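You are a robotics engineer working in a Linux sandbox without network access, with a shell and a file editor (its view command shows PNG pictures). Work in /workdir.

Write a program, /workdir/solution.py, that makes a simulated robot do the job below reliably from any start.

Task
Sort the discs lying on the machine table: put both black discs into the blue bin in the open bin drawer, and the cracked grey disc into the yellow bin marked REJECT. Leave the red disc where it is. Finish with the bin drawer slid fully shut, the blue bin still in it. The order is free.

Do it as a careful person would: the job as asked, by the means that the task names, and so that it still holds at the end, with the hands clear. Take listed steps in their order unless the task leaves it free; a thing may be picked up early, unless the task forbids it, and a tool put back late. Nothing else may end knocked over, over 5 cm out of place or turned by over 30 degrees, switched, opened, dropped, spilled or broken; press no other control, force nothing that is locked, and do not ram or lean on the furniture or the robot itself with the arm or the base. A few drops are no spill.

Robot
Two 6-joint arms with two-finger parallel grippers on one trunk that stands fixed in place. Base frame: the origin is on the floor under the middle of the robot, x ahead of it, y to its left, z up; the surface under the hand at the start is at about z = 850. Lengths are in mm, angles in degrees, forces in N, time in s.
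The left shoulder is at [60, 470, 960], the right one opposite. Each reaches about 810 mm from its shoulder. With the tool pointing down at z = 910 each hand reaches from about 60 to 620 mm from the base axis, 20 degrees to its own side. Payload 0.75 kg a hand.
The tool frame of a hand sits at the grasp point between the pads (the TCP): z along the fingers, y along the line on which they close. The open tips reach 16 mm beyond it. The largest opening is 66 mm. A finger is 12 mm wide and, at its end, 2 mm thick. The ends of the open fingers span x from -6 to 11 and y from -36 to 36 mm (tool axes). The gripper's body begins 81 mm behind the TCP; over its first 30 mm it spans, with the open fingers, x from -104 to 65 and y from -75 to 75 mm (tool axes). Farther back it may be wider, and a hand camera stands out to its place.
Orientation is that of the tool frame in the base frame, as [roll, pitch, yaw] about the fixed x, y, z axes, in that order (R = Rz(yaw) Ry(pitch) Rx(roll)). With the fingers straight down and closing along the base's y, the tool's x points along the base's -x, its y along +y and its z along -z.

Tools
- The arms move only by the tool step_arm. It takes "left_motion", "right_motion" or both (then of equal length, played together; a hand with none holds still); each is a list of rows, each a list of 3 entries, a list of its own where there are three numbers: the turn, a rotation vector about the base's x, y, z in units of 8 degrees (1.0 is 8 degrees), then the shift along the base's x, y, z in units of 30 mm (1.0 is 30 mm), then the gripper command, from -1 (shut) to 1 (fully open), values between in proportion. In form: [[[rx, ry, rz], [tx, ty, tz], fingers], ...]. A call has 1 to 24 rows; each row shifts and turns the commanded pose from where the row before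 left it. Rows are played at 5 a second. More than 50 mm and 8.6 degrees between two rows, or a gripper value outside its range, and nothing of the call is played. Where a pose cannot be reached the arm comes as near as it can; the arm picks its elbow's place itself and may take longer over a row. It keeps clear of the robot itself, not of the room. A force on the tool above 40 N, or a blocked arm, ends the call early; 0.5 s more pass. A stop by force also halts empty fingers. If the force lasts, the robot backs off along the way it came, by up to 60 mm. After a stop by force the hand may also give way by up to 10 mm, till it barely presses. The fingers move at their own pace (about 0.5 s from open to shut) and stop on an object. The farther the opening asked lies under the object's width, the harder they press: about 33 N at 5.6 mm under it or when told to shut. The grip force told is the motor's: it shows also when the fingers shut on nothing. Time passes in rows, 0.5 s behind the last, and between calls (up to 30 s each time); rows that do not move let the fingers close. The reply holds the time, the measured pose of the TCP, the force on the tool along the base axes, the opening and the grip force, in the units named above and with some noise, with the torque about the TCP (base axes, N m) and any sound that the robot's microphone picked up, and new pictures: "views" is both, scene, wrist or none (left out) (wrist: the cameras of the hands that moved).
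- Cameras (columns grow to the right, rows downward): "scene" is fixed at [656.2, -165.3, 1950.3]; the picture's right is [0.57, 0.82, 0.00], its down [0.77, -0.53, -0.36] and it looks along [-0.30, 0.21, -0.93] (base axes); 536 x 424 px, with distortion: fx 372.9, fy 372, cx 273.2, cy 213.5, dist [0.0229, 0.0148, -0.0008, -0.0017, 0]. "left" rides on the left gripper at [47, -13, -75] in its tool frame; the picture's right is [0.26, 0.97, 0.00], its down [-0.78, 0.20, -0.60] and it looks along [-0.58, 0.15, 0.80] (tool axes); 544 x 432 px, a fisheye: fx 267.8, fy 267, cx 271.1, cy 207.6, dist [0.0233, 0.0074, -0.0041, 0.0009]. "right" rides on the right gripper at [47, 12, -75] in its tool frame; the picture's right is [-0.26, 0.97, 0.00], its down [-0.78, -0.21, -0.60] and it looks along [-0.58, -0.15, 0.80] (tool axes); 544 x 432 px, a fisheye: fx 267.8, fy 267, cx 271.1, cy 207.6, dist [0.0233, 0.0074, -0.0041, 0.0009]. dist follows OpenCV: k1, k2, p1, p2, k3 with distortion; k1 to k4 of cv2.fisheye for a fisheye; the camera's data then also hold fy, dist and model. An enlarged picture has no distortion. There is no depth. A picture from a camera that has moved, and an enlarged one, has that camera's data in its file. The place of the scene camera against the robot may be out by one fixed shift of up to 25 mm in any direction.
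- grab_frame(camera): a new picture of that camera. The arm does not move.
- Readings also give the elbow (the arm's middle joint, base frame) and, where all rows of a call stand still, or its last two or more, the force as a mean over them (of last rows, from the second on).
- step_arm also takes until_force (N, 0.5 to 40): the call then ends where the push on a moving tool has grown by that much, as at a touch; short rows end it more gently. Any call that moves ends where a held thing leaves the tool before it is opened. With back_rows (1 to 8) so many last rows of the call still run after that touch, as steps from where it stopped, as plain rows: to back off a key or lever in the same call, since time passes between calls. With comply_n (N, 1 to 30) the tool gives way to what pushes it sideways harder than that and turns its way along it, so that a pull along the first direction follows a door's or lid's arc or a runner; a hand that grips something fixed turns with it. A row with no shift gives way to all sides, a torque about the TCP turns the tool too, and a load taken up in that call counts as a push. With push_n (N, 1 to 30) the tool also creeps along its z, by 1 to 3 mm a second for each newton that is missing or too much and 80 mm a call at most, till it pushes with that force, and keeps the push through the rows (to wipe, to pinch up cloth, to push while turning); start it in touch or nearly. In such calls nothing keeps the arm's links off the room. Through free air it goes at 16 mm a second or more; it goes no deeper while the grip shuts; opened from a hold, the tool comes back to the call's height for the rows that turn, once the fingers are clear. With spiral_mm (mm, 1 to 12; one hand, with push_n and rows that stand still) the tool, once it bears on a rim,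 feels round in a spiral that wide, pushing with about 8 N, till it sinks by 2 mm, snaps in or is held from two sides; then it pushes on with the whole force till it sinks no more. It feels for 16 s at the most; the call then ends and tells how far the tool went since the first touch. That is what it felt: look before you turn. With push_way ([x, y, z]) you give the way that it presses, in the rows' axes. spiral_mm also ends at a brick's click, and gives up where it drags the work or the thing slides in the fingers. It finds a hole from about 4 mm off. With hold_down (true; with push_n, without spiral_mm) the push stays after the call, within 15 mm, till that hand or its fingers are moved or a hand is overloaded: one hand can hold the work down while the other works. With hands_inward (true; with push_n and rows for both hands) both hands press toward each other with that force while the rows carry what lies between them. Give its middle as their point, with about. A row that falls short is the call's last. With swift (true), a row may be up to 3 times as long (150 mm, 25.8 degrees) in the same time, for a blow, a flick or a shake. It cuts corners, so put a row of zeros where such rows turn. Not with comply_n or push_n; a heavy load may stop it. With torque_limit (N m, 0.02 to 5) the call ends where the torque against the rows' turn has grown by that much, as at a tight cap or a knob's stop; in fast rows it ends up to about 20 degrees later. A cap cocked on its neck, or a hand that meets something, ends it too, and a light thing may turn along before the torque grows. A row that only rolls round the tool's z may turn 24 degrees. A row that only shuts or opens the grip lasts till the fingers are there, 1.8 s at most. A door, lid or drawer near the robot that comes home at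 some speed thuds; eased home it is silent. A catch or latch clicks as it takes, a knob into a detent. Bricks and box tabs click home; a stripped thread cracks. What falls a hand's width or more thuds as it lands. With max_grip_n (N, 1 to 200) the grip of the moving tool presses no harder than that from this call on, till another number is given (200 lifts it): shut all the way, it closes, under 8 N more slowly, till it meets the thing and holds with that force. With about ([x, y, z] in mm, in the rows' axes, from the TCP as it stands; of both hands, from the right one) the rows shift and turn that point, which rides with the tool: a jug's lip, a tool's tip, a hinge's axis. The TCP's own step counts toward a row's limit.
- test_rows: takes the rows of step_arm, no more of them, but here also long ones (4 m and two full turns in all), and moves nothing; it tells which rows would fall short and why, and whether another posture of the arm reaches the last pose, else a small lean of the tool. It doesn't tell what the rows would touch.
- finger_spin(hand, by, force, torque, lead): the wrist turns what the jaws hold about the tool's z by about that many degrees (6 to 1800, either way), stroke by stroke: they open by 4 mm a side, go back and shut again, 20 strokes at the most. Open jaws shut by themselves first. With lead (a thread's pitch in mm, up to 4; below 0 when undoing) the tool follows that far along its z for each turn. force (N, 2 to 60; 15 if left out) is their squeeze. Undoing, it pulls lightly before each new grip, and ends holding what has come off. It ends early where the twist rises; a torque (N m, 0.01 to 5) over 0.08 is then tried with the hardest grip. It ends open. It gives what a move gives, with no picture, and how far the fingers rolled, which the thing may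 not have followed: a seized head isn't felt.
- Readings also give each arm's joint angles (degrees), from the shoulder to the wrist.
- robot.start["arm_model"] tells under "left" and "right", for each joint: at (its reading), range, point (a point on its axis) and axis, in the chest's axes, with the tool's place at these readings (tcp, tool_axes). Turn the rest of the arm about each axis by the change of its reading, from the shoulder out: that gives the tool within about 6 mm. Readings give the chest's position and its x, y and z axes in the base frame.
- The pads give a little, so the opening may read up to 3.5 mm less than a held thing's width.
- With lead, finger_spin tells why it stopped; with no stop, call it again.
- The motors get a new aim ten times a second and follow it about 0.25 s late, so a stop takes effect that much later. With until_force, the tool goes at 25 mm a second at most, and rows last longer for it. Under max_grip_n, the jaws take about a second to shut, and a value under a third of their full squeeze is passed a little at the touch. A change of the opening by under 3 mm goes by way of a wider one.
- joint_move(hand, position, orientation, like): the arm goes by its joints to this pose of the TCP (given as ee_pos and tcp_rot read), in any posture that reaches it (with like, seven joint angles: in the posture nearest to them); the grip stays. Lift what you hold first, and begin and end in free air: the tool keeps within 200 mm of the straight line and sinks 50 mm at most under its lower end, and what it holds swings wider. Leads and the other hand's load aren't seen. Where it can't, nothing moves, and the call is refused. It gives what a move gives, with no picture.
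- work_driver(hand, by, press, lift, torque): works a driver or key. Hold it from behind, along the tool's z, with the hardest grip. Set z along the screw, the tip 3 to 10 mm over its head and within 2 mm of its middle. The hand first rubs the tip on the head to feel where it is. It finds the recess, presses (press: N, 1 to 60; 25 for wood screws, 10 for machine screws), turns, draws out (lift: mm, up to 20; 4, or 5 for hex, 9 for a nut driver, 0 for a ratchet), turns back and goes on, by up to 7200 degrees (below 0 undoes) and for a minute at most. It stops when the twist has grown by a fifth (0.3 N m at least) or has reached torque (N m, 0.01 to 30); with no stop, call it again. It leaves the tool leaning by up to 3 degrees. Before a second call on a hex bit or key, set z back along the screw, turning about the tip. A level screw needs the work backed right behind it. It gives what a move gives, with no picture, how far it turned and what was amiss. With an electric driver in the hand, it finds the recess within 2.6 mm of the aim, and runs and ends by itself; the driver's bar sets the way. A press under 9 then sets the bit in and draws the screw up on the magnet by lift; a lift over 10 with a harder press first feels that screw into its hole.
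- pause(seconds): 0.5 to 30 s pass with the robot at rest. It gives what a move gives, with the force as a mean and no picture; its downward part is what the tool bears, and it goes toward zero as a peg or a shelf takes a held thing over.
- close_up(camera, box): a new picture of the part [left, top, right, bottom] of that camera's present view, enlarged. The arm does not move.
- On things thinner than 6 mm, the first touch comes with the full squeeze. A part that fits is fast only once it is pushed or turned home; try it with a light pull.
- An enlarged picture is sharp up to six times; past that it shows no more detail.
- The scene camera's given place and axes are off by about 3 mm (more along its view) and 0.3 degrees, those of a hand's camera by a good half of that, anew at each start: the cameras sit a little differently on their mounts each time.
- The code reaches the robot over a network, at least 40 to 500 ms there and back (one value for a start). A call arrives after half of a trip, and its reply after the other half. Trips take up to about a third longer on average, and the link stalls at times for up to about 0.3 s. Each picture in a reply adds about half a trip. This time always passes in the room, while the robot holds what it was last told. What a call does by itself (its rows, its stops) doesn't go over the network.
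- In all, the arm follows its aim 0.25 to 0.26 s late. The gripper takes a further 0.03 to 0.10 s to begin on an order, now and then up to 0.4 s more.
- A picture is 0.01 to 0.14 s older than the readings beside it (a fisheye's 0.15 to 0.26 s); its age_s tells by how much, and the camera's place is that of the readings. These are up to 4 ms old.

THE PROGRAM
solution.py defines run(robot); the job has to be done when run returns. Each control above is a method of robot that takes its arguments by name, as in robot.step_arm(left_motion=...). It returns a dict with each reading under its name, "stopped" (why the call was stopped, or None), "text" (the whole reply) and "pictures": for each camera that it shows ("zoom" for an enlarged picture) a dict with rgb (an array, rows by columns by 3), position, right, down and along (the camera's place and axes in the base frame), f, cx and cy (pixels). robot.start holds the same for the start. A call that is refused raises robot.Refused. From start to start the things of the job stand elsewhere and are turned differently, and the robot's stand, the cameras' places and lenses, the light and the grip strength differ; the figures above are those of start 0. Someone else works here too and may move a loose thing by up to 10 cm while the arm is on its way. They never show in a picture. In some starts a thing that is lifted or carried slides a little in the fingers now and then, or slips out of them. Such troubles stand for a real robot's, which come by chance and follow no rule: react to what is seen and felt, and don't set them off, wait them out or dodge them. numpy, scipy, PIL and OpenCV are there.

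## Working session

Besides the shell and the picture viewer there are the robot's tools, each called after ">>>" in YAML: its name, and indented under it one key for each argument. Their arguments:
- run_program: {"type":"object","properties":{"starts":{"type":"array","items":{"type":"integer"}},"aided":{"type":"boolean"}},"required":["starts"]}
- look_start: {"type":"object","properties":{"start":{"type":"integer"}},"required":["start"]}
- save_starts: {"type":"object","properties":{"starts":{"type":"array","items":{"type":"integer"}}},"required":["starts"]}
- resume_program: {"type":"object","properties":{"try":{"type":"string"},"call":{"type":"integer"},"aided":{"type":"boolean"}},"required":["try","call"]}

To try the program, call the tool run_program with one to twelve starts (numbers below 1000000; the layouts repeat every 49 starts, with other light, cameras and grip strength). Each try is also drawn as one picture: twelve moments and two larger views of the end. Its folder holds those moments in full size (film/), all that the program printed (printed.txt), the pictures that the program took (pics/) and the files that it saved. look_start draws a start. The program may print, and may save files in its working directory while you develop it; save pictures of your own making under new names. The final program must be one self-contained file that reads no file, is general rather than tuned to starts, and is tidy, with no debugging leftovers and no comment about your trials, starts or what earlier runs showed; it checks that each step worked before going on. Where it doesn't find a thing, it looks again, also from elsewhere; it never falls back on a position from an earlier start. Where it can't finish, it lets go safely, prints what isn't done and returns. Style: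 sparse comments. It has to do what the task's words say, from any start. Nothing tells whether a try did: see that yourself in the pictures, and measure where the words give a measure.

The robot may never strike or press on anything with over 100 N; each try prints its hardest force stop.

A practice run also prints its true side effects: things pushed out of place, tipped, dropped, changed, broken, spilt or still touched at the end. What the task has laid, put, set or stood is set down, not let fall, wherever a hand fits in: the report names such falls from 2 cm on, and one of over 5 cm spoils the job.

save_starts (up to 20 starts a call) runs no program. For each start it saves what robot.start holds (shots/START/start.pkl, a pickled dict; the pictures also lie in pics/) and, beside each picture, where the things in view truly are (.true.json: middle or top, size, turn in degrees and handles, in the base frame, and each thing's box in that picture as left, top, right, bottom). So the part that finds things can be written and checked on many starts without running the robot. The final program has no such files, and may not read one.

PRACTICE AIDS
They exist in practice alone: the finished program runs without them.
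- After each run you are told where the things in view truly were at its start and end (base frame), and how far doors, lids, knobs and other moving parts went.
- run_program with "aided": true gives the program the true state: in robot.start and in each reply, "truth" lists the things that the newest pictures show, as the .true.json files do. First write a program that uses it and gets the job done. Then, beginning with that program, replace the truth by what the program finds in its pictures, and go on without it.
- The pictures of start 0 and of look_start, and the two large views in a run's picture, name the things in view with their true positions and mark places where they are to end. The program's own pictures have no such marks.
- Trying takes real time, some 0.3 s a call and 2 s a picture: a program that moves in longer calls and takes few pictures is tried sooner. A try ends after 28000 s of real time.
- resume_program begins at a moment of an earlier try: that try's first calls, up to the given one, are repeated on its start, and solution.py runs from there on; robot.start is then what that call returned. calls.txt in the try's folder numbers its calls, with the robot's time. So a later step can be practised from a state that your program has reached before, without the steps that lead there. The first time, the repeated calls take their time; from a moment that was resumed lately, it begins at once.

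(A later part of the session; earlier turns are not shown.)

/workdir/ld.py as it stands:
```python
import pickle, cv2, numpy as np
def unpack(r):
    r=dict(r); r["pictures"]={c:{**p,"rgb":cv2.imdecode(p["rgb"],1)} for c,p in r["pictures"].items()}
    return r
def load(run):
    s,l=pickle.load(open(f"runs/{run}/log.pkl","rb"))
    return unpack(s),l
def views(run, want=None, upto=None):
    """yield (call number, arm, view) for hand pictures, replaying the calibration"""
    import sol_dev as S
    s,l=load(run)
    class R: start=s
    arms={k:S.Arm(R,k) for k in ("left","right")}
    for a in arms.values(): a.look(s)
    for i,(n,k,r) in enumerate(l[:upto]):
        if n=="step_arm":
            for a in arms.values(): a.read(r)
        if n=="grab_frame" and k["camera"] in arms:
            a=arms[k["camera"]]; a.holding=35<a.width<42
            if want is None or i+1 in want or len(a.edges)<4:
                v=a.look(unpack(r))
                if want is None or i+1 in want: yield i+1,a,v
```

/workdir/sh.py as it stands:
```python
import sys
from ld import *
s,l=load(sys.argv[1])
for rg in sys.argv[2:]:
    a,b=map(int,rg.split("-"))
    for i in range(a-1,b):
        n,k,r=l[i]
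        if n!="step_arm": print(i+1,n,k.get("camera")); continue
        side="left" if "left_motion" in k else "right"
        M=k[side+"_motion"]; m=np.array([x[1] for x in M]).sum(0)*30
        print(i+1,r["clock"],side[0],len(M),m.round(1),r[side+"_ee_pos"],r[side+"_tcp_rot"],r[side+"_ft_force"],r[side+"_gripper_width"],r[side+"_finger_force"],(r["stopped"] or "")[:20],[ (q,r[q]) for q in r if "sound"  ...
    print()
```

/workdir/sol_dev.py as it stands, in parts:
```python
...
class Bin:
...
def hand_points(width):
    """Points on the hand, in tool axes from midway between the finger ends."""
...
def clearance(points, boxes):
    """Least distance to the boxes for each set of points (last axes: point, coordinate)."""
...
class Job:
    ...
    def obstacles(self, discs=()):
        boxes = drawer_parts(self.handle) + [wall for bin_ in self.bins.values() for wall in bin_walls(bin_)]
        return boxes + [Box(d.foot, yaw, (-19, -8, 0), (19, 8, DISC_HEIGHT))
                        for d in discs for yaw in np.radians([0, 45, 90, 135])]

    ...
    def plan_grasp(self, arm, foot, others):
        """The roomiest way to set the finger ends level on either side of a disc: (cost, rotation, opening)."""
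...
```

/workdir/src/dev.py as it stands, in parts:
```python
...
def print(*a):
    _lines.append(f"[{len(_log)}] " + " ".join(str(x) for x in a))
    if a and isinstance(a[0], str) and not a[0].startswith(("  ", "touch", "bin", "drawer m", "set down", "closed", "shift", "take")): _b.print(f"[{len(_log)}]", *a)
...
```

>>> run_program:
  starts: [49,50,51,52,53,54,55,56,57,58,59,60]

```text
start 49: the program ran to its end; ended at 421 s after 241 calls; force stops 1, the hardest at 40 N; side effects: none; picture: runs/014_start49/film.png
truly, at the start (base frame, mm): black disc middle [495.0, 53.0, 852.0], turned 77.0 degrees; blue bin middle [663.0, 337.0, 902.0], turned -90.0 degrees; black disc middle [328.0, 158.0, 852.0], turned -112.0 degrees; grey disc middle [319.0, 54.0, 852.0], turned -84.0 degrees; parts bin middle [353.0, -143.0, 889.0], turned -5.0 degrees; bin drawer middle [649.0, 200.0, 884.0], slid to 170.0 (shut 0.0, open 170.0); red disc middle [362.0, 450.0, 852.0], turned -90.0 degrees
truly, at the end (base frame, mm): black disc middle [842.0, 345.0, 872.0], turned -13.0 degrees; blue bin middle [834.0, 337.0, 902.0], turned -90.0 degrees; black disc middle [841.0, 341.0, 867.0], turned 176.0 degrees; grey disc middle [351.0, -145.0, 855.0], turned -120.0 degrees; parts bin middle [352.0, -144.0, 889.0], turned -4.0 degrees; bin drawer middle [819.0, 200.0, 884.0], slid to -0.0 (shut 0.0, open 170.0); red disc middle [362.0, 450.0, 852.0], turned -90.0 degrees
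truly, parts that move: bin drawer slides from 0 (shut) to 170 (open) mm: 170 at the start, 0 to 170 on the way, -0 at the end; top machine drawer slides from 0 (shut) to 360 (open) mm: 0 at the start, 0 to 0 on the way, 0 at the end; suction pen button slides from 0 (shut) to 3 (open) mm: -0 at the start, -0 to -0 on the way, -0 at the end; second cupboard door turns from 0 (shut) to 110 (open) degrees: 0 at the start, 0 to 0 on the way, 0 at the end; upper locking lever turns from 0 (shut) to 42 (open) degrees: -0 at the start, -0 to -0 on the way, -0 at the end; lower locking lever turns from 0 (shut) to 36 (open) degrees: 0 at the start, 0 to 0 on the way, 0 at the end
[231] STOP stopped in row 1 (left hand): the force on the tool passed its limit at 40 N (the readings are from after the stop); the commanded pose is now the mea
[241] Done: the discs are sorted and the drawer is shut.

start 50: the program ran to its end; ended at 424 s after 241 calls; force stops 1, the hardest at 40 N; side effects: none; picture: runs/014_start50/film.png
truly, at the start (base frame, mm): black disc middle [348.0, 237.0, 852.0], turned -102.0 degrees; blue bin middle [713.0, 387.0, 902.0], turned -90.0 degrees; black disc middle [481.0, 392.0, 852.0], turned 125.0 degrees; grey disc middle [458.0, 156.0, 852.0], turned 169.0 degrees; parts bin middle [485.0, -38.0, 889.0], turned -173.0 degrees; bin drawer middle [699.0, 250.0, 884.0], slid to 170.0 (shut 0.0, open 170.0); red disc middle [412.0, 595.0, 852.0], turned -90.0 degrees
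truly, at the end (base frame, mm): black disc middle [881.0, 391.0, 867.0], turned -167.0 degrees; blue bin middle [881.0, 387.0, 902.0], turned -90.0 degrees; black disc middle [888.0, 391.0, 872.0], turned 46.0 degrees; grey disc middle [488.0, -47.0, 855.0], turned -158.0 degrees; parts bin middle [481.0, -36.0, 889.0], turned -171.0 degrees; bin drawer middle [869.0, 250.0, 884.0], slid to -0.0 (shut 0.0, open 170.0); red disc middle [412.0, 595.0, 852.0], turned -90.0 degrees
truly, parts that move: bin drawer slides from 0 (shut) to 170 (open) mm: 170 at the start, 0 to 170 on the way, -0 at the end; top machine drawer slides from 0 (shut) to 360 (open) mm: 0 at the start, 0 to 0 on the way, 0 at the end; upper locking lever turns from 0 (shut) to 42 (open) degrees: -0 at the start, -0 to -0 on the way, -0 at the end; lower locking lever turns from 0 (shut) to 36 (open) degrees: 0 at the start, 0 to 0 on the way, 0 at the end; second cupboard door turns from 0 (shut) to 110 (open) degrees: 0 at the start, 0 to 0 on the way, 0 at the end
[231] STOP stopped in row 1 (left hand): the force on the tool passed its limit at 40 N (the readings are from after the stop); the commanded pose is now the mea
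[241] Done: the discs are sorted and the drawer is shut.

start 51: the program ran to its end; ended at 430 s after 262 calls; force stops 1, the hardest at 40 N; side effects: stock black was dropped, not set down; black disc was let fall 10 cm into its place; picture: runs/014_start51/film.png
truly, at the start (base frame, mm): black disc middle [440.0, -7.0, 852.0], turned -177.0 degrees; blue bin middle [663.0, 287.0, 902.0], turned -90.0 degrees; black disc middle [468.0, 282.0, 852.0], turned -167.0 degrees; grey disc middle [302.0, -3.0, 852.0], turned -78.0 degrees; parts bin middle [366.0, -202.0, 889.0], turned -65.0 degrees; bin drawer middle [649.0, 150.0, 884.0], slid to 170.0 (shut 0.0, open 170.0); red disc middle [362.0, 434.0, 852.0], turned -90.0 degrees
truly, at the end (base frame, mm): black disc middle [730.0, 300.0, 871.0], turned 123.0 degrees; blue bin middle [829.0, 288.0, 902.0], turned -90.0 degrees; black disc middle [837.0, 292.0, 867.0], turned 112.0 degrees; grey disc middle [347.0, -287.0, 855.0], turned -136.0 degrees; parts bin middle [357.0, -292.0, 889.0], turned -59.0 degrees; bin drawer middle [819.0, 150.0, 884.0], slid to -0.0 (shut 0.0, open 170.0); red disc middle [362.0, 434.0, 852.0], turned -90.0 degrees
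truly, parts that move: bin drawer slides from 0 (shut) to 170 (open) mm: 170 at the start, 0 to 170 on the way, -0 at the end; suction pen button slides from 0 (shut) to 3 (open) mm: -0 at the start, -0 to -0 on the way, -0 at the end; top machine drawer slides from 0 (shut) to 360 (open) mm: 0 at the start, 0 to 0 on the way, 0 at the end; upper locking lever turns from 0 (shut) to 42 (open) degrees: -0 at the start, -0 to -0 on the way, -0 at the end; lower locking lever turns from 0 (shut) to 36 (open) degrees: 0 at the start, 0 to 0 on the way, 0 at the end; second cupboard door turns from 0 (shut) to 110 (open) degrees: 0 at the start, 0 to 0 on the way, 0 at the end
[41] Looking again: the yellow bin has been moved
[157] STOP stopped in row 9 (left hand): the held thing left the tool; the commanded pose is now the measured one
[158] The black disc slipped out of the fingers at the blue bin.
[252] STOP stopped in row 1 (left hand): the force on the tool passed its limit at 40 N (the readings are from after the stop); the commanded pose is now the mea
[262] Done: the discs are sorted and the drawer is shut.

start 52: the program ran to its end; ended at 393 s after 247 calls; force stops 0; side effects: none; picture: runs/014_start52/film.png
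truly, at the start (base frame, mm): black disc middle [331.0, 83.0, 852.0], turned 39.0 degrees; blue bin middle [664.0, 337.0, 902.0], turned -90.0 degrees; black disc middle [450.0, 260.0, 852.0], turned 70.0 degrees; grey disc middle [337.0, -57.0, 852.0], turned -82.0 degrees; parts bin middle [486.0, -314.0, 889.0], turned -14.0 degrees; bin drawer middle [649.0, 200.0, 884.0], slid to 170.0 (shut 0.0, open 170.0); red disc middle [397.0, 400.0, 852.0], turned -90.0 degrees
truly, at the end (base frame, mm): black disc middle [832.0, 339.0, 872.0], turned -24.0 degrees; blue bin middle [830.0, 337.0, 902.0], turned -90.0 degrees; black disc middle [838.0, 338.0, 867.0], turned -9.0 degrees; grey disc middle [485.0, -314.0, 855.0], turned -121.0 degrees; parts bin middle [486.0, -314.0, 889.0], turned -14.0 degrees; bin drawer middle [819.0, 200.0, 884.0], slid to -0.0 (shut 0.0, open 170.0); red disc middle [397.0, 400.0, 852.0], turned -90.0 degrees
truly, parts that move: bin drawer slides from 0 (shut) to 170 (open) mm: 170 at the start, 0 to 170 on the way, -0 at the end; top machine drawer slides from 0 (shut) to 360 (open) mm: 0 at the start, 0 to 0 on the way, 0 at the end; suction pen button slides from 0 (shut) to 3 (open) mm: -0 at the start, -0 to -0 on the way, -0 at the end; upper locking lever turns from 0 (shut) to 42 (open) degrees: -0 at the start, -0 to -0 on the way, -0 at the end; lower locking lever turns from 0 (shut) to 36 (open) degrees: 0 at the start, 0 to 0 on the way, 0 at the end
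[247] Done: the discs are sorted and the drawer is shut.

start 53: the program ran to its end; ended at 419 s after 243 calls; force stops 0; side effects: none; picture: runs/014_start53/film.png
truly, at the start (base frame, mm): black disc middle [343.0, 84.0, 852.0], turned 114.0 degrees; blue bin middle [663.0, 337.0, 902.0], turned -90.0 degrees; black disc middle [360.0, 237.0, 852.0], turned -162.0 degrees; grey disc middle [440.0, 16.0, 852.0], turned 7.0 degrees; parts bin middle [368.0, -166.0, 889.0], turned 123.0 degrees; bin drawer middle [649.0, 200.0, 884.0], slid to 170.0 (shut 0.0, open 170.0); red disc middle [362.0, 450.0, 852.0], turned -90.0 degrees
truly, at the end (base frame, mm): black disc middle [839.0, 339.0, 867.0], turned 46.0 degrees; blue bin middle [834.0, 337.0, 902.0], turned -90.0 degrees; black disc middle [836.0, 334.0, 872.0], turned 131.0 degrees; grey disc middle [370.0, -174.0, 855.0], turned 75.0 degrees; parts bin middle [366.0, -167.0, 889.0], turned 122.0 degrees; bin drawer middle [819.0, 200.0, 884.0], slid to -0.0 (shut 0.0, open 170.0); red disc middle [362.0, 450.0, 852.0], turned -90.0 degrees
truly, parts that move: bin drawer slides from 0 (shut) to 170 (open) mm: 170 at the start, 0 to 170 on the way, -0 at the end; top machine drawer slides from 0 (shut) to 360 (open) mm: 0 at the start, 0 to 0 on the way, 0 at the end; suction pen button slides from 0 (shut) to 3 (open) mm: -0 at the start, -0 to -0 on the way, -0 at the end; upper locking lever turns from 0 (shut) to 42 (open) degrees: -0 at the start, -0 to -0 on the way, -0 at the end; lower locking lever turns from 0 (shut) to 36 (open) degrees: 0 at the start, 0 to 0 on the way, 0 at the end; second cupboard door turns from 0 (shut) to 110 (open) degrees: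 0 at the start, 0 to 0 on the way, 0 at the end
[133] SHORT row 1 (row 1: the arm is stretched; short by 13.0 mm and 2.0 degrees)
[243] Done: the discs are sorted and the drawer is shut.

start 54: the program ran to its end; ended at 368 s after 236 calls; force stops 0; side effects: none; picture: runs/014_start54/film.png
truly, at the start (base frame, mm): black disc middle [289.0, 12.0, 852.0], turned 24.0 degrees; blue bin middle [663.0, 287.0, 902.0], turned -90.0 degrees; black disc middle [354.0, 262.0, 852.0], turned -161.0 degrees; grey disc middle [311.0, -107.0, 852.0], turned -99.0 degrees; parts bin middle [363.0, -355.0, 889.0], turned -116.0 degrees; bin drawer middle [649.0, 150.0, 884.0], slid to 170.0 (shut 0.0, open 170.0); red disc middle [249.0, 350.0, 852.0], turned -90.0 degrees
truly, at the end (base frame, mm): black disc middle [844.0, 293.0, 867.0], turned -36.0 degrees; blue bin middle [834.0, 287.0, 902.0], turned -90.0 degrees; black disc middle [843.0, 289.0, 872.0], turned 128.0 degrees; grey disc middle [357.0, -354.0, 855.0], turned -67.0 degrees; parts bin middle [363.0, -355.0, 889.0], turned -117.0 degrees; bin drawer middle [819.0, 150.0, 884.0], slid to -0.0 (shut 0.0, open 170.0); red disc middle [249.0, 350.0, 852.0], turned -90.0 degrees
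truly, parts that move: bin drawer slides from 0 (shut) to 170 (open) mm: 170 at the start, 0 to 170 on the way, -0 at the end; suction pen button slides from 0 (shut) to 3 (open) mm: -0 at the start, -0 to -0 on the way, -0 at the end; top machine drawer slides from 0 (shut) to 360 (open) mm: 0 at the start, 0 to 0 on the way, 0 at the end; upper locking lever turns from 0 (shut) to 42 (open) degrees: -0 at the start, -0 to -0 on the way, -0 at the end; lower locking lever turns from 0 (shut) to 36 (open) degrees: 0 at the start, 0 to 0 on the way, 0 at the end; second cupboard door turns from 0 (shut) to 110 (open) degrees: 0 at the start, 0 to 0 on the way, 0 at the end
[236] Done: the discs are sorted and the drawer is shut.

start 55: the program ran to its end; ended at 361 s after 238 calls; force stops 1, the hardest at 40 N; side effects: none; picture: runs/014_start55/film.png
truly, at the start (base frame, mm): black disc middle [449.0, -53.0, 852.0], turned -12.0 degrees; blue bin middle [664.0, 337.0, 902.0], turned -90.0 degrees; black disc middle [466.0, 15.0, 852.0], turned -158.0 degrees; grey disc middle [359.0, -406.0, 852.0], turned 108.0 degrees; parts bin middle [493.0, -430.0, 889.0], turned 89.0 degrees; bin drawer middle [649.0, 200.0, 884.0], slid to 170.0 (shut 0.0, open 170.0); red disc middle [362.0, 217.0, 852.0], turned -90.0 degrees
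truly, at the end (base frame, mm): black disc middle [834.0, 351.0, 872.0], turned -77.0 degrees; blue bin middle [833.0, 337.0, 902.0], turned -90.0 degrees; black disc middle [839.0, 344.0, 867.0], turned 162.0 degrees; grey disc middle [490.0, -433.0, 855.0], turned -174.0 degrees; parts bin middle [493.0, -430.0, 889.0], turned 89.0 degrees; bin drawer middle [819.0, 200.0, 884.0], slid to -0.0 (shut 0.0, open 170.0)
truly, parts that move: bin drawer slides from 0 (shut) to 170 (open) mm: 170 at the start, 0 to 170 on the way, -0 at the end; top machine drawer slides from 0 (shut) to 360 (open) mm: 0 at the start, 0 to 0 on the way, 0 at the end; suction pen button slides from 0 (shut) to 3 (open) mm: -0 at the start, -0 to -0 on the way, -0 at the end; upper locking lever turns from 0 (shut) to 42 (open) degrees: -0 at the start, -0 to -0 on the way, -0 at the end; lower locking lever turns from 0 (shut) to 36 (open) degrees: 0 at the start, 0 to 0 on the way, 0 at the end
[228] STOP stopped in row 1 (left hand): the force on the tool passed its limit at 40 N (the readings are from after the stop); the commanded pose is now the mea
[238] Done: the discs are sorted and the drawer is shut.

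start 56: the program ran to its end; ended at 508 s after 284 calls; force stops 2, the hardest at 47 N; side effects: none; picture: runs/014_start56/film.png
truly, at the start (base frame, mm): black disc middle [447.0, 9.0, 852.0], turned 62.0 degrees; blue bin middle [664.0, 337.0, 902.0], turned -90.0 degrees; black disc middle [266.0, 325.0, 852.0], turned -109.0 degrees; grey disc middle [273.0, 4.0, 852.0], turned -127.0 degrees; parts bin middle [374.0, -272.0, 889.0], turned -50.0 degrees; bin drawer middle [649.0, 200.0, 884.0], slid to 170.0 (shut 0.0, open 170.0); red disc middle [315.0, 400.0, 852.0], turned -90.0 degrees
truly, at the end (base frame, mm): black disc middle [834.0, 339.0, 872.0], turned -102.0 degrees; blue bin middle [834.0, 337.0, 902.0], turned -90.0 degrees; black disc middle [840.0, 338.0, 867.0], turned -180.0 degrees; grey disc middle [369.0, -271.0, 855.0], turned 151.0 degrees; parts bin middle [374.0, -272.0, 889.0], turned -50.0 degrees; bin drawer middle [819.0, 200.0, 884.0], slid to -0.0 (shut 0.0, open 170.0); red disc middle [315.0, 400.0, 852.0], turned -90.0 degrees
truly, parts that move: bin drawer slides from 0 (shut) to 170 (open) mm: 170 at the start, 0 to 170 on the way, -0 at the end; top machine drawer slides from 0 (shut) to 360 (open) mm: 0 at the start, 0 to 0 on the way, 0 at the end; suction pen button slides from 0 (shut) to 3 (open) mm: -0 at the start, -0 to -0 on the way, -0 at the end; second cupboard door turns from 0 (shut) to 110 (open) degrees: 0 at the start, 0 to 0 on the way, 0 at the end; lower machine drawer slides from 0 (shut) to 360 (open) mm: 0 at the start, 0 to 0 on the way, 0 at the end; upper locking lever turns from 0 (shut) to 42 (open) degrees: -0 at the start, -0 to -0 on the way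, -0 at the end; lower locking lever turns from 0 (shut) to 36 (open) degrees: 0 at the start, 0 to 0 on the way, 0 at the end; first cupboard door turns from 0 (shut) to 110 (open) degrees: 0 at the start, 0 to 0 on the way, 0 at the end
[110] STOP stopped in row 1 (left hand): the force on the tool passed its limit at 47 N (the readings are from after the stop); the commanded pose is now the mea
[179] STOP stopped in row 5 (left hand): the held thing left the tool; the commanded pose is now the measured one
[180] Looking again: the disc slipped out of the fingers
[274] STOP stopped in row 1 (left hand): the force on the tool passed its limit at 40 N (the readings are from after the stop); the commanded pose is now the mea
[284] Done: the discs are sorted and the drawer is shut.

start 57: the program ran to its end; ended at 584 s after 346 calls; force stops 1, the hardest at 40 N; side effects: none; picture: runs/014_start57/film.png
truly, at the start (base frame, mm): black disc middle [415.0, -60.0, 852.0], turned -76.0 degrees; blue bin middle [664.0, 337.0, 902.0], turned -90.0 degrees; black disc middle [478.0, -28.0, 852.0], turned 95.0 degrees; grey disc middle [315.0, -353.0, 852.0], turned 22.0 degrees; parts bin middle [427.0, -469.0, 889.0], turned 13.0 degrees; bin drawer middle [649.0, 200.0, 884.0], slid to 170.0 (shut 0.0, open 170.0); red disc middle [362.0, 231.0, 852.0], turned -90.0 degrees
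truly, at the end (base frame, mm): black disc middle [845.0, 345.0, 867.0], turned -124.0 degrees; blue bin middle [834.0, 337.0, 902.0], turned -90.0 degrees; black disc middle [842.0, 343.0, 872.0], turned 4.0 degrees; grey disc middle [423.0, -473.0, 855.0], turned 40.0 degrees; parts bin middle [427.0, -469.0, 889.0], turned 13.0 degrees; bin drawer middle [819.0, 200.0, 884.0], slid to -0.0 (shut 0.0, open 170.0)
truly, parts that move: bin drawer slides from 0 (shut) to 170 (open) mm: 170 at the start, 0 to 170 on the way, -0 at the end; top machine drawer slides from 0 (shut) to 360 (open) mm: 0 at the start, 0 to 0 on the way, 0 at the end; suction pen button slides from 0 (shut) to 3 (open) mm: -0 at the start, -0 to -0 on the way, -0 at the end; upper locking lever turns from 0 (shut) to 42 (open) degrees: -0 at the start, -0 to -0 on the way, -0 at the end; lower locking lever turns from 0 (shut) to 36 (open) degrees: 0 at the start, 0 to 0 on the way, 0 at the end
[59] STOP stopped in row 1 (right hand): the force on the tool passed its limit at 40 N (the readings are from after the stop); the commanded pose is now the me
[215] STOP stopped in row 6 (left hand): the held thing left the tool; the commanded pose is now the measured one
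[216] Looking again: the disc slipped out of the fingers
[346] Done: the discs are sorted and the drawer is shut.

start 58: the program ran to its end; ended at 492 s after 290 calls; force stops 0; side effects: none; picture: runs/014_start58/film.png
truly, at the start (base frame, mm): black disc middle [466.0, 48.0, 852.0], turned 162.0 degrees; blue bin middle [663.0, 337.0, 902.0], turned -90.0 degrees; black disc middle [335.0, 254.0, 852.0], turned 107.0 degrees; grey disc middle [377.0, 4.0, 852.0], turned 18.0 degrees; parts bin middle [404.0, -173.0, 889.0], turned 42.0 degrees; bin drawer middle [649.0, 200.0, 884.0], slid to 170.0 (shut 0.0, open 170.0); red disc middle [319.0, 400.0, 852.0], turned -90.0 degrees
truly, at the end (base frame, mm): black disc middle [833.0, 346.0, 872.0], turned 87.0 degrees; blue bin middle [830.0, 337.0, 902.0], turned -90.0 degrees; black disc middle [839.0, 340.0, 867.0], turned 142.0 degrees; grey disc middle [399.0, -177.0, 855.0], turned 34.0 degrees; parts bin middle [401.0, -172.0, 889.0], turned 42.0 degrees; bin drawer middle [819.0, 200.0, 884.0], slid to -0.0 (shut 0.0, open 170.0); red disc middle [319.0, 400.0, 852.0], turned -90.0 degrees
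truly, parts that move: bin drawer slides from 0 (shut) to 170 (open) mm: 170 at the start, 0 to 170 on the way, -0 at the end; suction pen button slides from 0 (shut) to 3 (open) mm: -0 at the start, -0 to -0 on the way, -0 at the end; top machine drawer slides from 0 (shut) to 360 (open) mm: 0 at the start, 0 to 0 on the way, 0 at the end; second cupboard door turns from 0 (shut) to 110 (open) degrees: 0 at the start, 0 to 0 on the way, 0 at the end; upper locking lever turns from 0 (shut) to 42 (open) degrees: -0 at the start, -0 to -0 on the way, -0 at the end; lower locking lever turns from 0 (shut) to 36 (open) degrees: 0 at the start, 0 to 0 on the way, 0 at the end
[118] STOP stopped in row 4 (left hand): the held thing left the tool; the commanded pose is now the measured one
[119] Looking again: the disc slipped out of the fingers
[290] Done: the discs are sorted and the drawer is shut.

start 59: the program ran to its end; ended at 402 s after 236 calls; force stops 1, the hardest at 40 N; side effects: none; picture: runs/014_start59/film.png
truly, at the start (base frame, mm): black disc middle [441.0, 176.0, 852.0], turned -165.0 degrees; blue bin middle [663.0, 337.0, 902.0], turned -90.0 degrees; black disc middle [458.0, 335.0, 852.0], turned 52.0 degrees; grey disc middle [259.0, -54.0, 852.0], turned 56.0 degrees; parts bin middle [425.0, -130.0, 889.0], turned 110.0 degrees; bin drawer middle [649.0, 200.0, 884.0], slid to 170.0 (shut 0.0, open 170.0); red disc middle [362.0, 466.0, 852.0], turned -90.0 degrees
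truly, at the end (base frame, mm): black disc middle [834.0, 340.0, 872.0], turned 111.0 degrees; blue bin middle [834.0, 337.0, 902.0], turned -90.0 degrees; black disc middle [840.0, 338.0, 867.0], turned -35.0 degrees; grey disc middle [429.0, -133.0, 855.0], turned 131.0 degrees; parts bin middle [421.0, -131.0, 889.0], turned 110.0 degrees; bin drawer middle [819.0, 200.0, 884.0], slid to -0.0 (shut 0.0, open 170.0); red disc middle [362.0, 466.0, 852.0], turned -90.0 degrees
truly, parts that move: bin drawer slides from 0 (shut) to 170 (open) mm: 170 at the start, 0 to 170 on the way, -0 at the end; top machine drawer slides from 0 (shut) to 360 (open) mm: 0 at the start, 0 to 0 on the way, 0 at the end; suction pen button slides from 0 (shut) to 3 (open) mm: -0 at the start, -0 to -0 on the way, -0 at the end; second cupboard door turns from 0 (shut) to 110 (open) degrees: 0 at the start, 0 to 0 on the way, 0 at the end; upper locking lever turns from 0 (shut) to 42 (open) degrees: -0 at the start, -0 to -0 on the way, -0 at the end; lower locking lever turns from 0 (shut) to 36 (open) degrees: 0 at the start, 0 to 0 on the way, 0 at the end
[226] STOP stopped in row 1 (left hand): the force on the tool passed its limit at 40 N (the readings are from after the stop); the commanded pose is now the mea
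[236] Done: the discs are sorted and the drawer is shut.

start 60: the program ran to its end; ended at 434 s after 292 calls; force stops 1, the hardest at 40 N; side effects: none; picture: runs/014_start60/film.png
truly, at the start (base frame, mm): black disc middle [476.0, -166.0, 852.0], turned -104.0 degrees; blue bin middle [663.0, 337.0, 902.0], turned -90.0 degrees; black disc middle [271.0, 21.0, 852.0], turned 138.0 degrees; grey disc middle [349.0, -259.0, 852.0], turned -15.0 degrees; parts bin middle [447.0, -405.0, 889.0], turned 179.0 degrees; bin drawer middle [649.0, 200.0, 884.0], slid to 170.0 (shut 0.0, open 170.0); red disc middle [362.0, 267.0, 852.0], turned -90.0 degrees
truly, at the end (base frame, mm): black disc middle [828.0, 337.0, 872.0], turned -152.0 degrees; blue bin middle [828.0, 337.0, 902.0], turned -90.0 degrees; black disc middle [834.0, 340.0, 867.0], turned 83.0 degrees; grey disc middle [443.0, -404.0, 855.0], turned -36.0 degrees; parts bin middle [447.0, -405.0, 889.0], turned 179.0 degrees; bin drawer middle [819.0, 200.0, 884.0], slid to -0.0 (shut 0.0, open 170.0)
truly, parts that move: bin drawer slides from 0 (shut) to 170 (open) mm: 170 at the start, 0 to 170 on the way, -0 at the end; suction pen button slides from 0 (shut) to 3 (open) mm: -0 at the start, -0 to -0 on the way, -0 at the end; top machine drawer slides from 0 (shut) to 360 (open) mm: 0 at the start, 0 to 0 on the way, 0 at the end; lower machine drawer slides from 0 (shut) to 360 (open) mm: 0 at the start, 0 to 0 on the way, 0 at the end; upper locking lever turns from 0 (shut) to 42 (open) degrees: -0 at the start, -0 to -0 on the way, -0 at the end; lower locking lever turns from 0 (shut) to 36 (open) degrees: 0 at the start, 0 to 0 on the way,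 0 at the end; second cupboard door turns from 0 (shut) to 110 (open) degrees: 0 at the start, 0 to 0 on the way, 0 at the end
[282] STOP stopped in row 1 (left hand): the force on the tool passed its limit at 40 N (the readings are from after the stop); the commanded pose is now the mea
[292] Done: the discs are sorted and the drawer is shut.
```

```bash
cd /workdir && grep -n -E "take|touch|closed|stepped|step over|carry|covered|STOP|SHORT|Look|survey|slipped" runs/014_start51/dev.txt | cut -c1-330 | tail -32; python3 sh.py 014_start51 146-164; ls runs/014_start51/pics | tail -50 | tr '\n' ' '
```

```text
42:[86]   carry [475.88 281.73 875.7 ] [ 4.02  0.33 13.76]
45:[88]   carry [480.21 287.25 875.4 ] [ 4.08  0.11 12.35]
48:[90]   carry [484.41 290.51 873.84] [ 3.98 -0.6  12.46]
49:[91]   stepped True [  0.16   1.37 -30.38] 42.02798330759322 [0.04 0.08 0.01] [ 4.1  -0.73  2.22]
53:[100]   covered 1205
54:[108]   survey [497. 150. 886.] {'blue': Bin([653.4 288.3 862. ] -0.1 m0.99), 'yellow': Bin([ 356.2 -290.   850. ] 31.8 m0.97)} [red([360. 432. 855.] 0.94 s0.60), black([438.  -6. 855.] 0.91 s0.24), grey([300.  -3. 855.] 0.86 s0.49)]
56:[108] take left black [438.  -6.] direct
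70:[126]   step over [482.16 290.52 874.  ] [[482.1593348017675, 290.51742511023343, 970.5], [641.3326446409212, 296.8550363751727, 970.5]] [662.16 290.52 903.5 ]
76:[146] touch miss [-1.6  0.2 -2.9] tilt [ 0.2 -0.5 -0.6] foot [439.9  -8.2 847.6] lag [ 1.8 -1.6 -4.8]
77:[147] closed 39.2
81:[150]   carry [444.56  -8.47 873.09] [ 1.   -3.21  8.72]
84:[152]   carry [411.86 109.74 866.19] [ 2.51 -1.12 16.44]
87:[154]   carry [432.14 218.22 880.35] [ 2.9  -1.51 10.06]
90:[156]   carry [477.43 289.87 879.6 ] [ 7.63 -1.06  4.48]
91:[157] STOP stopped in row 9 (left hand): the held thing left the tool; the commanded pose is now the measured one
92:[158] The black disc slipped out of the fingers at the blue bin.
93:[161]   covered 1201
94:[169]   survey [497. 150. 886.] {'blue': Bin([653.4 288.2 862. ] -0.2 m0.99), 'yellow': Bin([ 356.2 -290.   850. ] 31.9 m0.97)} [red([360. 432. 855.] 0.94 s0.60), grey([300.  -3. 855.] 0.86 s0.49), black([555. 298. 867.] 0.69 s0.22)]
96:[169] take right grey [300.  -3.] direct
105:[178]   step over [ 331.94 -178.46  874.  ] [[331.9413747469248, -178.4559398313154, 975.5], [347.2452254663122, -289.1136097838727, 975.5]] [ 351.04 -286.78  890.5 ]
111:[199] touch miss [1.3 0.7 0.5] tilt [-0.3 -0.  -0.1] foot [299.7   0.9 850.8] lag [ 4.3  0.9 -6.7]
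112:[200] closed 38.6
116:[204]   carry [300.04   1.8  877.1 ] [ 5.41  4.52 22.56]
119:[206]   carry [319.83 -69.52 881.4 ] [ 7.35  1.23 15.16]
122:[208]   carry [ 332.93 -143.36  877.21] [ 6.04  0.65 11.95]
125:[210]   carry [ 332.76 -179.51  875.92] [ 5.17  1.76 10.02]
126:[211]   stepped True [  0.36  -1.38 -33.36] 38.523160872985045 [-0.08 -0.08 -0.36] [ 3.99  2.59 -4.33]
130:[219]   covered 1300
131:[226]   survey [497. 150. 886.] {'blue': Bin([653.4 288.2 862. ] -0.2 m0.99), 'yellow': Bin([ 356.2 -289.5  850. ] 31.6 m0.97)} [red([360. 432. 855.] 0.94 s0.60), black([555. 298. 867.] 0.69 s0.22)]
132:[232]   survey [497. 150. 886.] {'blue': Bin([653.4 288.2 862. ] -0.1 m0.99), 'yellow': Bin([ 356.2 -289.5  850. ] 31.6 m0.97)} [red([360. 432. 855.] 0.94 s0.60), black([555. 300. 867.] 0.69 s0.22)]
150:[252] STOP stopped in row 1 (left hand): the force on the tool passed its limit at 40 N (the readings are from after the stop); the commanded pose is now the mea
152:[262]   survey [666. 150. 886.] {'blue': Bin([822.6 288.8 862. ] 0.3 m0.99), 'yellow': Bin([ 356.2 -289.5  850. ] 31.6 m0.97)} [red([360. 432. 855.] 0.94 s0.60), black([724. 300. 867.] 0.71 s0.12)]
146 grab_frame left
147 280.7 l 2 [0. 0. 0.] [441.5, -5.6, 868.1] [179.7, 15.4, 157.6] [-0.1, 2.1, 7.7] 39.2 33.4  []
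148 grab_frame scene
149 282.0 l 2 [ 0.   0.  21.4] [440.7, -4.6, 876.9] [179.3, 14.7, 157.7] [-10.4, 16.0, -2.8] 39.2 33.0  []
150 283.1 l 2 [ 0.8 -1.  12.6] [440.9, -7.1, 888.6] [179.4, 15.0, 157.5] [-10.9, 16.4, -4.1] 39.2 32.6  []
151 284.6 l 5 [-31.2 120.4   0.8] [408.2, 111.2, 881.7] [173.3, 13.5, 131.7] [11.6, -13.9, -2.7] 38.4 31.4  []
152 grab_frame scene
153 286.4 l 5 [ 20.1 108.2   7.6] [427.9, 219.8, 895.7] [166.3, 10.5, 106.9] [12.1, -10.3, -3.0] 38.4 32.1  []
154 grab_frame scene
155 288.1 l 4 [49.5 72.2 -6.5] [472.7, 291.5, 894.8] [161.8, 5.3, 87.6] [-7.2, 2.1, -1.5] 38.4 31.4  []
156 grab_frame scene
157 290.5 l 10 [180.2   1.3  21.6] [618.8, 294.3, 970.5] [164.4, 4.4, 88.0] [24.0, -7.4, 4.6] 0.0 25.1 stopped in row 9 (le []
158 291.7 l 2 [0. 0. 0.] [616.5, 294.2, 971.5] [164.5, 4.2, 88.0] [15.5, -4.7, -0.9] 44.8 0.0  []
159 292.9 l 3 [-13.7   3.8  44.9] [604.3, 296.8, 1013.5] [164.9, 4.1, 88.0] [1.8, 1.0, -8.7] 44.8 0.0  []
160 294.0 l 2 [0. 0. 0.] [604.3, 296.9, 1014.4] [164.9, 4.1, 88.0] [1.4, 0.1, -7.0] 44.8 0.0  []
161 grab_frame left
162 300.0 l 24 [-335.2  394.    75.1] [269.5, 692.9, 1110.9] [176.3, 2.7, -147.7] [8.6, 8.1, 5.1] 44.8 0.2  []
163 301.6 l 5 [-84.7  -5.5  15.7] [185.7, 689.7, 1131.6] [176.7, 0.4, -121.8] [7.3, 9.7, 6.2] 44.8 0.1  []
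164 grab_frame scene

210_right.json 210_right.png 221_right.json 221_right.png 223_scene.json 223_scene.png 228_scene.json 228_scene.png 230_scene.json 230_scene.png 232_scene.json 232_scene.png 241_right.json 241_right.png 243_scene.json 243_scene.png 244_zoom.json 244_zoom.png 245_zoom.json 245_zoom.png 246_zoom.json 246_zoom.png 247_zoom.json 247_zoom.png 248_zoom.json 248_zoom.png 249_scene.json 249_scene.png 250_zoom.json 250_zoom.png 251_zoom.json 251_zoom.png 252_zoom.json 252_zoom.png 253_zoom.json 253_zoom.png 254_zoom.json 254_zoom.png 280_scene.json 280_scene.png 281_zoom.json 281_zoom.png 282_zoom.json 282_zoom.png 283_zoom.json 283_zoom.png 284_zoom.json 284_zoom.png 285_zoom.json 285_zoom.png 
```

View /workdir/runs/014_start51/film.png

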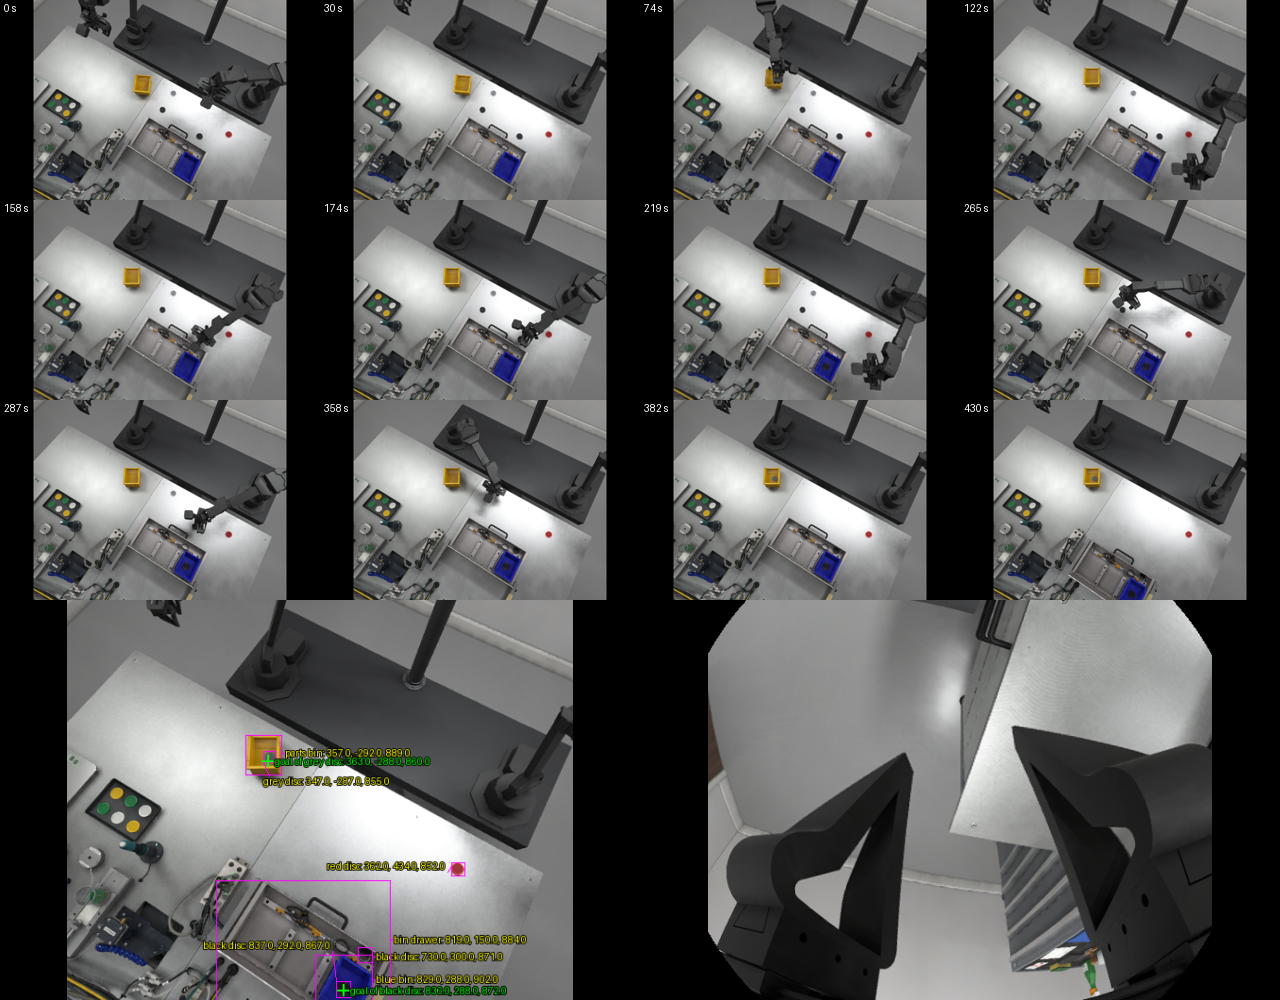

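```bash
cd /workdir && cat ld.py && python3 - <<'E'
from ld import *
import cv2, numpy as np
s,l=load("014_start51")
ims=[]
for i in (161,166,168):
    n,k,r=l[i-1]
    p=next(iter(r["pictures"].values()))
    im=p["rgb"]; print(i,n,k,im.shape)
    h=600; ims.append(cv2.resize(im,(int(im.shape[1]*h/im.shape[0]),h),interpolation=cv2.INTER_CUBIC))
cv2.imwrite("v/s51.png",np.hstack(ims)[...,::-1])
E
```

```text
import pickle, cv2, numpy as np
def unpack(r):
    r=dict(r); r["pictures"]={c:{**p,"rgb":cv2.imdecode(p["rgb"],1)} for c,p in r["pictures"].items()}
    return r
def load(run):
    s,l=pickle.load(open(f"runs/{run}/log.pkl","rb"))
    return unpack(s),l
def views(run, want=None, upto=None):
    """yield (call number, arm, view) for hand pictures, replaying the calibration"""
    import sol_dev as S
    s,l=load(run)
    class R: start=s
    arms={k:S.Arm(R,k) for k in ("left","right")}
    for a in arms.values(): a.look(s)
    for i,(n,k,r) in enumerate(l[:upto]):
        if n=="step_arm":
            for a in arms.values(): a.read(r)
        if n=="grab_frame" and k["camera"] in arms:
            a=arms[k["camera"]]; a.holding=35<a.width<42
            if want is None or i+1 in want or len(a.edges)<4:
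                v=a.look(unpack(r))
                if want is None or i+1 in want: yield i+1,a,v
161 grab_frame {'camera': 'left'} (334225,)Traceback (most recent call last):
  File "<stdin>", line 9, in <module>
IndexError: tuple index out of range
```

View /workdir/v/s51.png

```text
The path /workdir/v/s51.png does not exist. Please provide a valid path.
```

```bash
cd /workdir && python3 - <<'E'
from ld import *
import cv2, numpy as np
s,l=load("014_start51")
ims=[]
for i in (161,167,168):
    n,k,r=l[i-1]
    p=next(iter(unpack(r)["pictures"].values()))
    im=p["rgb"]; print(i,n,k,im.shape)
    h=560; ims.append(cv2.resize(im,(int(im.shape[1]*h/im.shape[0]),h),interpolation=cv2.INTER_CUBIC))
cv2.imwrite("v/s51.png",np.hstack(ims)[...,::-1])
E
```

```text
161 grab_frame {'camera': 'left'} (432, 544, 3)
167 close_up {'camera': 'scene', 'box': [283, 202, 479, 412]} (421, 536, 3)
168 close_up {'camera': 'scene', 'box': [267, 290, 387, 423]} (421, 536, 3)
```

View /workdir/v/s51.png

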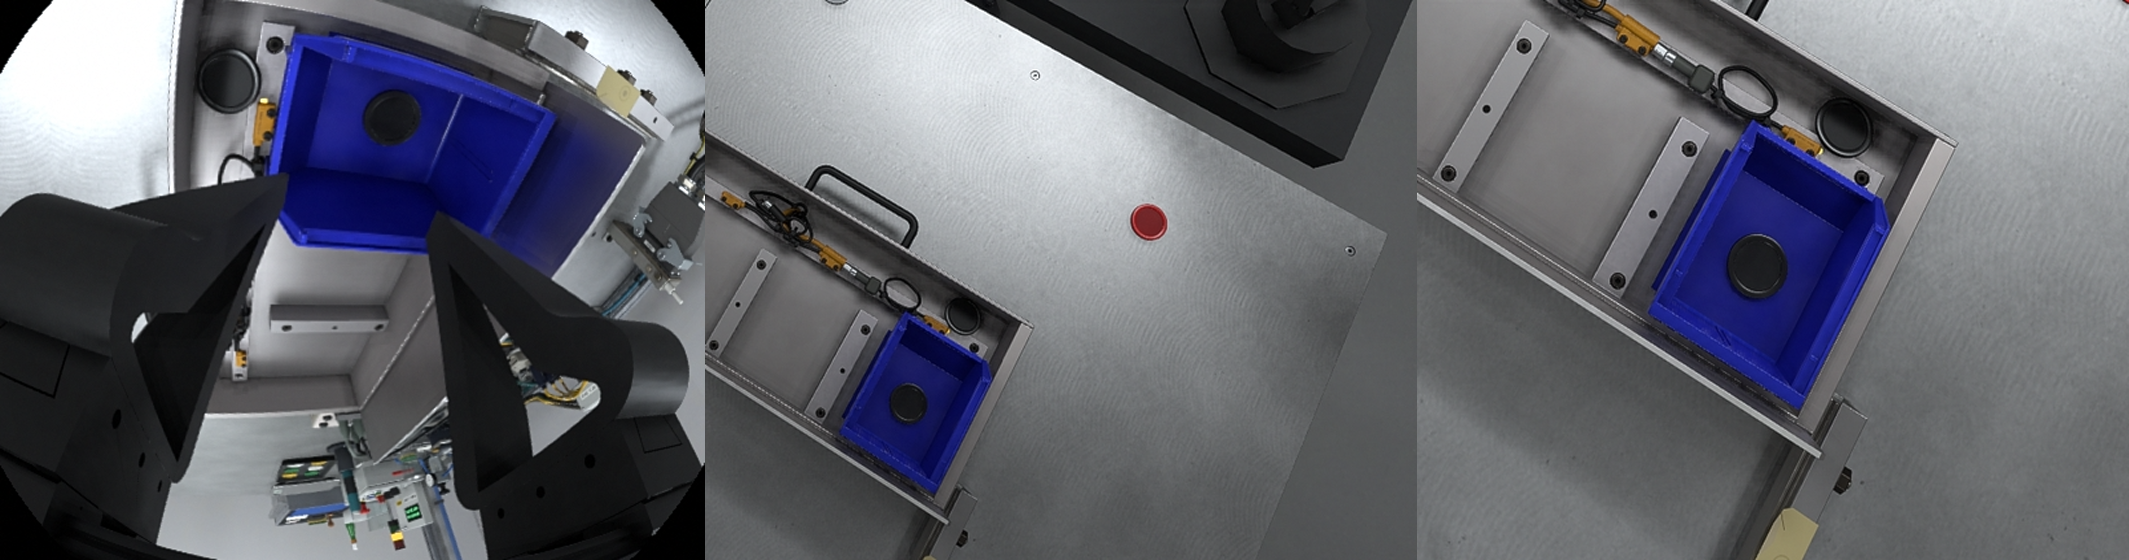

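```bash
cd /workdir && cat > t17.py <<'E'
from ld import *
import sol_dev as S, numpy as np
np.set_printoptions(precision=2,suppress=True,linewidth=200)
s,l=load("014_start51")
class R: start=s
j=S.Job(R)
j.handle=np.array([497.,150,886]); j.bins={"blue":S.Bin(np.array([653.4,288.2,862]),0.0),"yellow":S.Bin(np.array([356,-290.,850]),0.55)}
for x in (553,555,557,560,565,570,580):
  for y in (260,298,325):
    foot=np.array([x,y,862.])
    p=j.plan_grasp(j.left,foot,[])
    if p is None: print(x,y,None); continue
    room=S.clearance(foot+S.hand_points(p[2])@p[1].T,j.obstacles())
    print(x,y,round(p[0],1),p[1][:,2],p[1][:,0],p[2],room.round(1))
E
python3 t17.py; for r in 014_start56 014_start57 014_start58; do grep -n -B12 -A8 "held thing" runs/$r/dev.txt | grep -v moved | cut -c1-260; echo; done
```

```text
553 260 None
553 298 None
553 325 None
555 260 None
555 298 None
555 325 None
557 260 None
557 298 None
557 325 None
560 260 None
560 298 None
560 325 None
565 260 None
565 298 None
565 325 None
570 260 None
570 298 None
570 325 None
580 260 None
580 298 None
580 325 None
99-[170]   route 16 [455.02  12.63 850.59] [487.15 342.45 874.  ]
100-[172]   carry [455.02  13.   869.55] [ 1.21 -0.84 20.52]
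103-[174]   carry [425.52 146.53 877.38] [ 1.86  1.51 17.11]
106-[176]   carry [448.59 271.35 877.85] [ 1.14  1.78 13.24]
109-[178]   carry [486.6  341.9  883.94] [2.04 2.15 3.39]
110:[179] STOP stopped in row 5 (left hand): the held thing left the tool; the commanded pose is now the measured one
111-[180] Looking again: the disc slipped out of the fingers
112-[188]   survey [500. 205. 886.] {'blue': Bin([661.2 341.5 862. ] -0.4 m0.97), 'yellow': Bin([ 378.3 -261.9  850. ] 40.5 m0.97)} [red([317. 402. 855.] 0.95 s0.70), black([501. 361. 855.] 0.91 s0.23)]
113-[188]   choices [(16, 'left', 'black', array([501., 361.]), array([ 0.24,  0.  , -0.97]), 64.0, True)]
114-[188] take left black [501. 361.] direct
115-[192] bin blue Bin([662.7 338.2 861.2] -0.4 m0.89) was Bin([661.2 341.5 862. ] -0.4 m0.97)
116-[192] set down 12.226527403312407 [ 3.   -4.   16.53] [ 0.22 -0.14 -0.97] [ 0.02  0.99 -0.14]
117-[193]   lower 100 [-0.1 -7.  -4.5] [-0.3 -0.2  0.2] [  5.7  -1.8 -14.1]
118-[194]   lower 75 [ 0.5 -5.  -1.4] [ 0.3 -0.   0. ] [  6.5  -1.7 -14.4]

106-[185]   spot [black([482. -27. 849.] 0.59 s0.25)]
107-[189]   spot [black([480. -26. 852.] 0.66 s0.26)]
108-[197]   spot [black([479. -26. 853.] 0.69 s0.26)]
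109-[197] touch miss [-4.8 -0.7 -1.8] tilt [ 0.2 -0.5 -0.1] foot [479.2 -26.2 848.2] lag [ 3.1 -3.5  2.7]
110-[202]   spot [black([480. -26. 852.] 0.67 s0.26)]
111-[210]   spot [black([480. -26. 853.] 0.68 s0.25)]
112-[210] touch miss [-3.4 -2.4 -3.4] tilt [ 0.3 -0.6 -0.4] foot [479.7 -26.  847.7] lag [ 3.8 -3.5  2.9]
113-[211] closed 38.7
116-[212]   route 18 [482.96 -29.47 856.15] [495.96 341.7  874.  ]
117-[214]   carry [482.39 -28.12 865.01] [ 4.25 -6.6  25.41]
118:[215] STOP stopped in row 6 (left hand): the held thing left the tool; the commanded pose is now the measured one
119-[216] Looking again: the disc slipped out of the fingers
120-[226]   survey [503. 201. 886.] {'blue': Bin([664.2 337.8 862. ] -0.2 m0.90), 'yellow': Bin([ 428.9 -467.5  850. ] 102.3 m0.97)} [red([366. 232. 855.] 0.94 s0.74), black([449.  35. 855.] 0.89 s0.27)]
121-[226]   choices [(12, 'left', 'black', array([449.,  35.]), array([ 0.12, -0.04, -0.99]), 64.0, True), (71, 'right', 'black', array([449.,  35.]), array([ 0.27,  0.21, -0.94]), 64.0, False)]
122-[226] take left black [449.  35.] direct
123-[230] bin blue Bin([663.4 340.3 863.5] -0.4 m0.94) was Bin([664.2 337.8 862. ] -0.2 m0.90)
124-[230] set down 11.801204420072978 [ 9.   -0.   15.47] [ 0.25 -0.05 -0.97] [ 0.01  1.   -0.05]
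125-[231]   lower 75 [-1.2 -5.5 21. ] [2.1 0.3 0. ] [-3.2  6.2 20.7]
126-[232]   lower 34 [-0.8 -1.8 -0.7] [-0.1 -0.1  0.2] [-1.2  6.9 20.5]

48-[94]   step over [490.61 335.44 874.  ] [[490.60751555518175, 335.4432763948693, 968.0], [643.0968575735957, 339.4021343545788, 968.0]] [660.61 335.44 901.  ]
51-[101]   spot [black([340. 253. 847.] 0.72 s0.30)]
52-[105]   spot [black([339. 252. 849.] 0.82 s0.24)]
53-[113]   spot [black([339. 252. 850.] 0.73 s0.21)]
54-[113] touch miss [-0.6  0.2 -4.4] tilt [ 0.1 -0.5 -0.4] foot [339.4 251.5 845.3] lag [ 0.9 -1.2 -8.1]
55-[114] closed 39.2
58-[115]   route 12 [340.66 251.83 849.8 ] [490.61 335.44 874.  ]
59-[117]   carry [340.96 250.84 873.4 ] [ 5.32 -4.83 10.99]
60:[118] STOP stopped in row 4 (left hand): the held thing left the tool; the commanded pose is now the measured one
61-[119] Looking again: the disc slipped out of the fingers
62-[127]   survey [500. 201. 886.] {'blue': Bin([660.6 335.4 862. ] 0.5 m0.82), 'yellow': Bin([ 402.7 -168.5  850. ] 131.7 m0.99)} [red([322. 398. 855.] 0.94 s1.20), black([467.  49. 855.] 0.87 s0.33), black([419. 282. 855.] 0.85 s0.33)]
63-[127]   choices [(12, 'left', 'black', array([467.,  49.]), array([ 0.12, -0.03, -0.99]), 64.0, True), (10, 'left', 'black', array([419., 282.]), array([ 0.,  0., -1.]), 64.0, True), (82, 'right', 'black', array([467.,  49.]), array([ 0.46,  0.19, -0.87]), 
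64-[127] take left black [419. 282.] direct
65-[131] bin blue Bin([662.1 333.9 861.2] 0.0 m1.00) was Bin([660.6 335.4 862. ] 0.5 m0.82)
66-[131] set down 11.133412156484125 [ 6.    0.   10.47] [ 0.25 -0.06 -0.97] [ 0.01  1.   -0.06]
67-[132]   lower 75 [-1.  -5.8 20.8] [2.1 0.5 0.4] [ 0.2  2.  23.4]
68-[133]   lower 34 [-0.9 -0.  -4.5] [-0.3 -0.1  0.1] [ 1.4  2.7 19.1]
```

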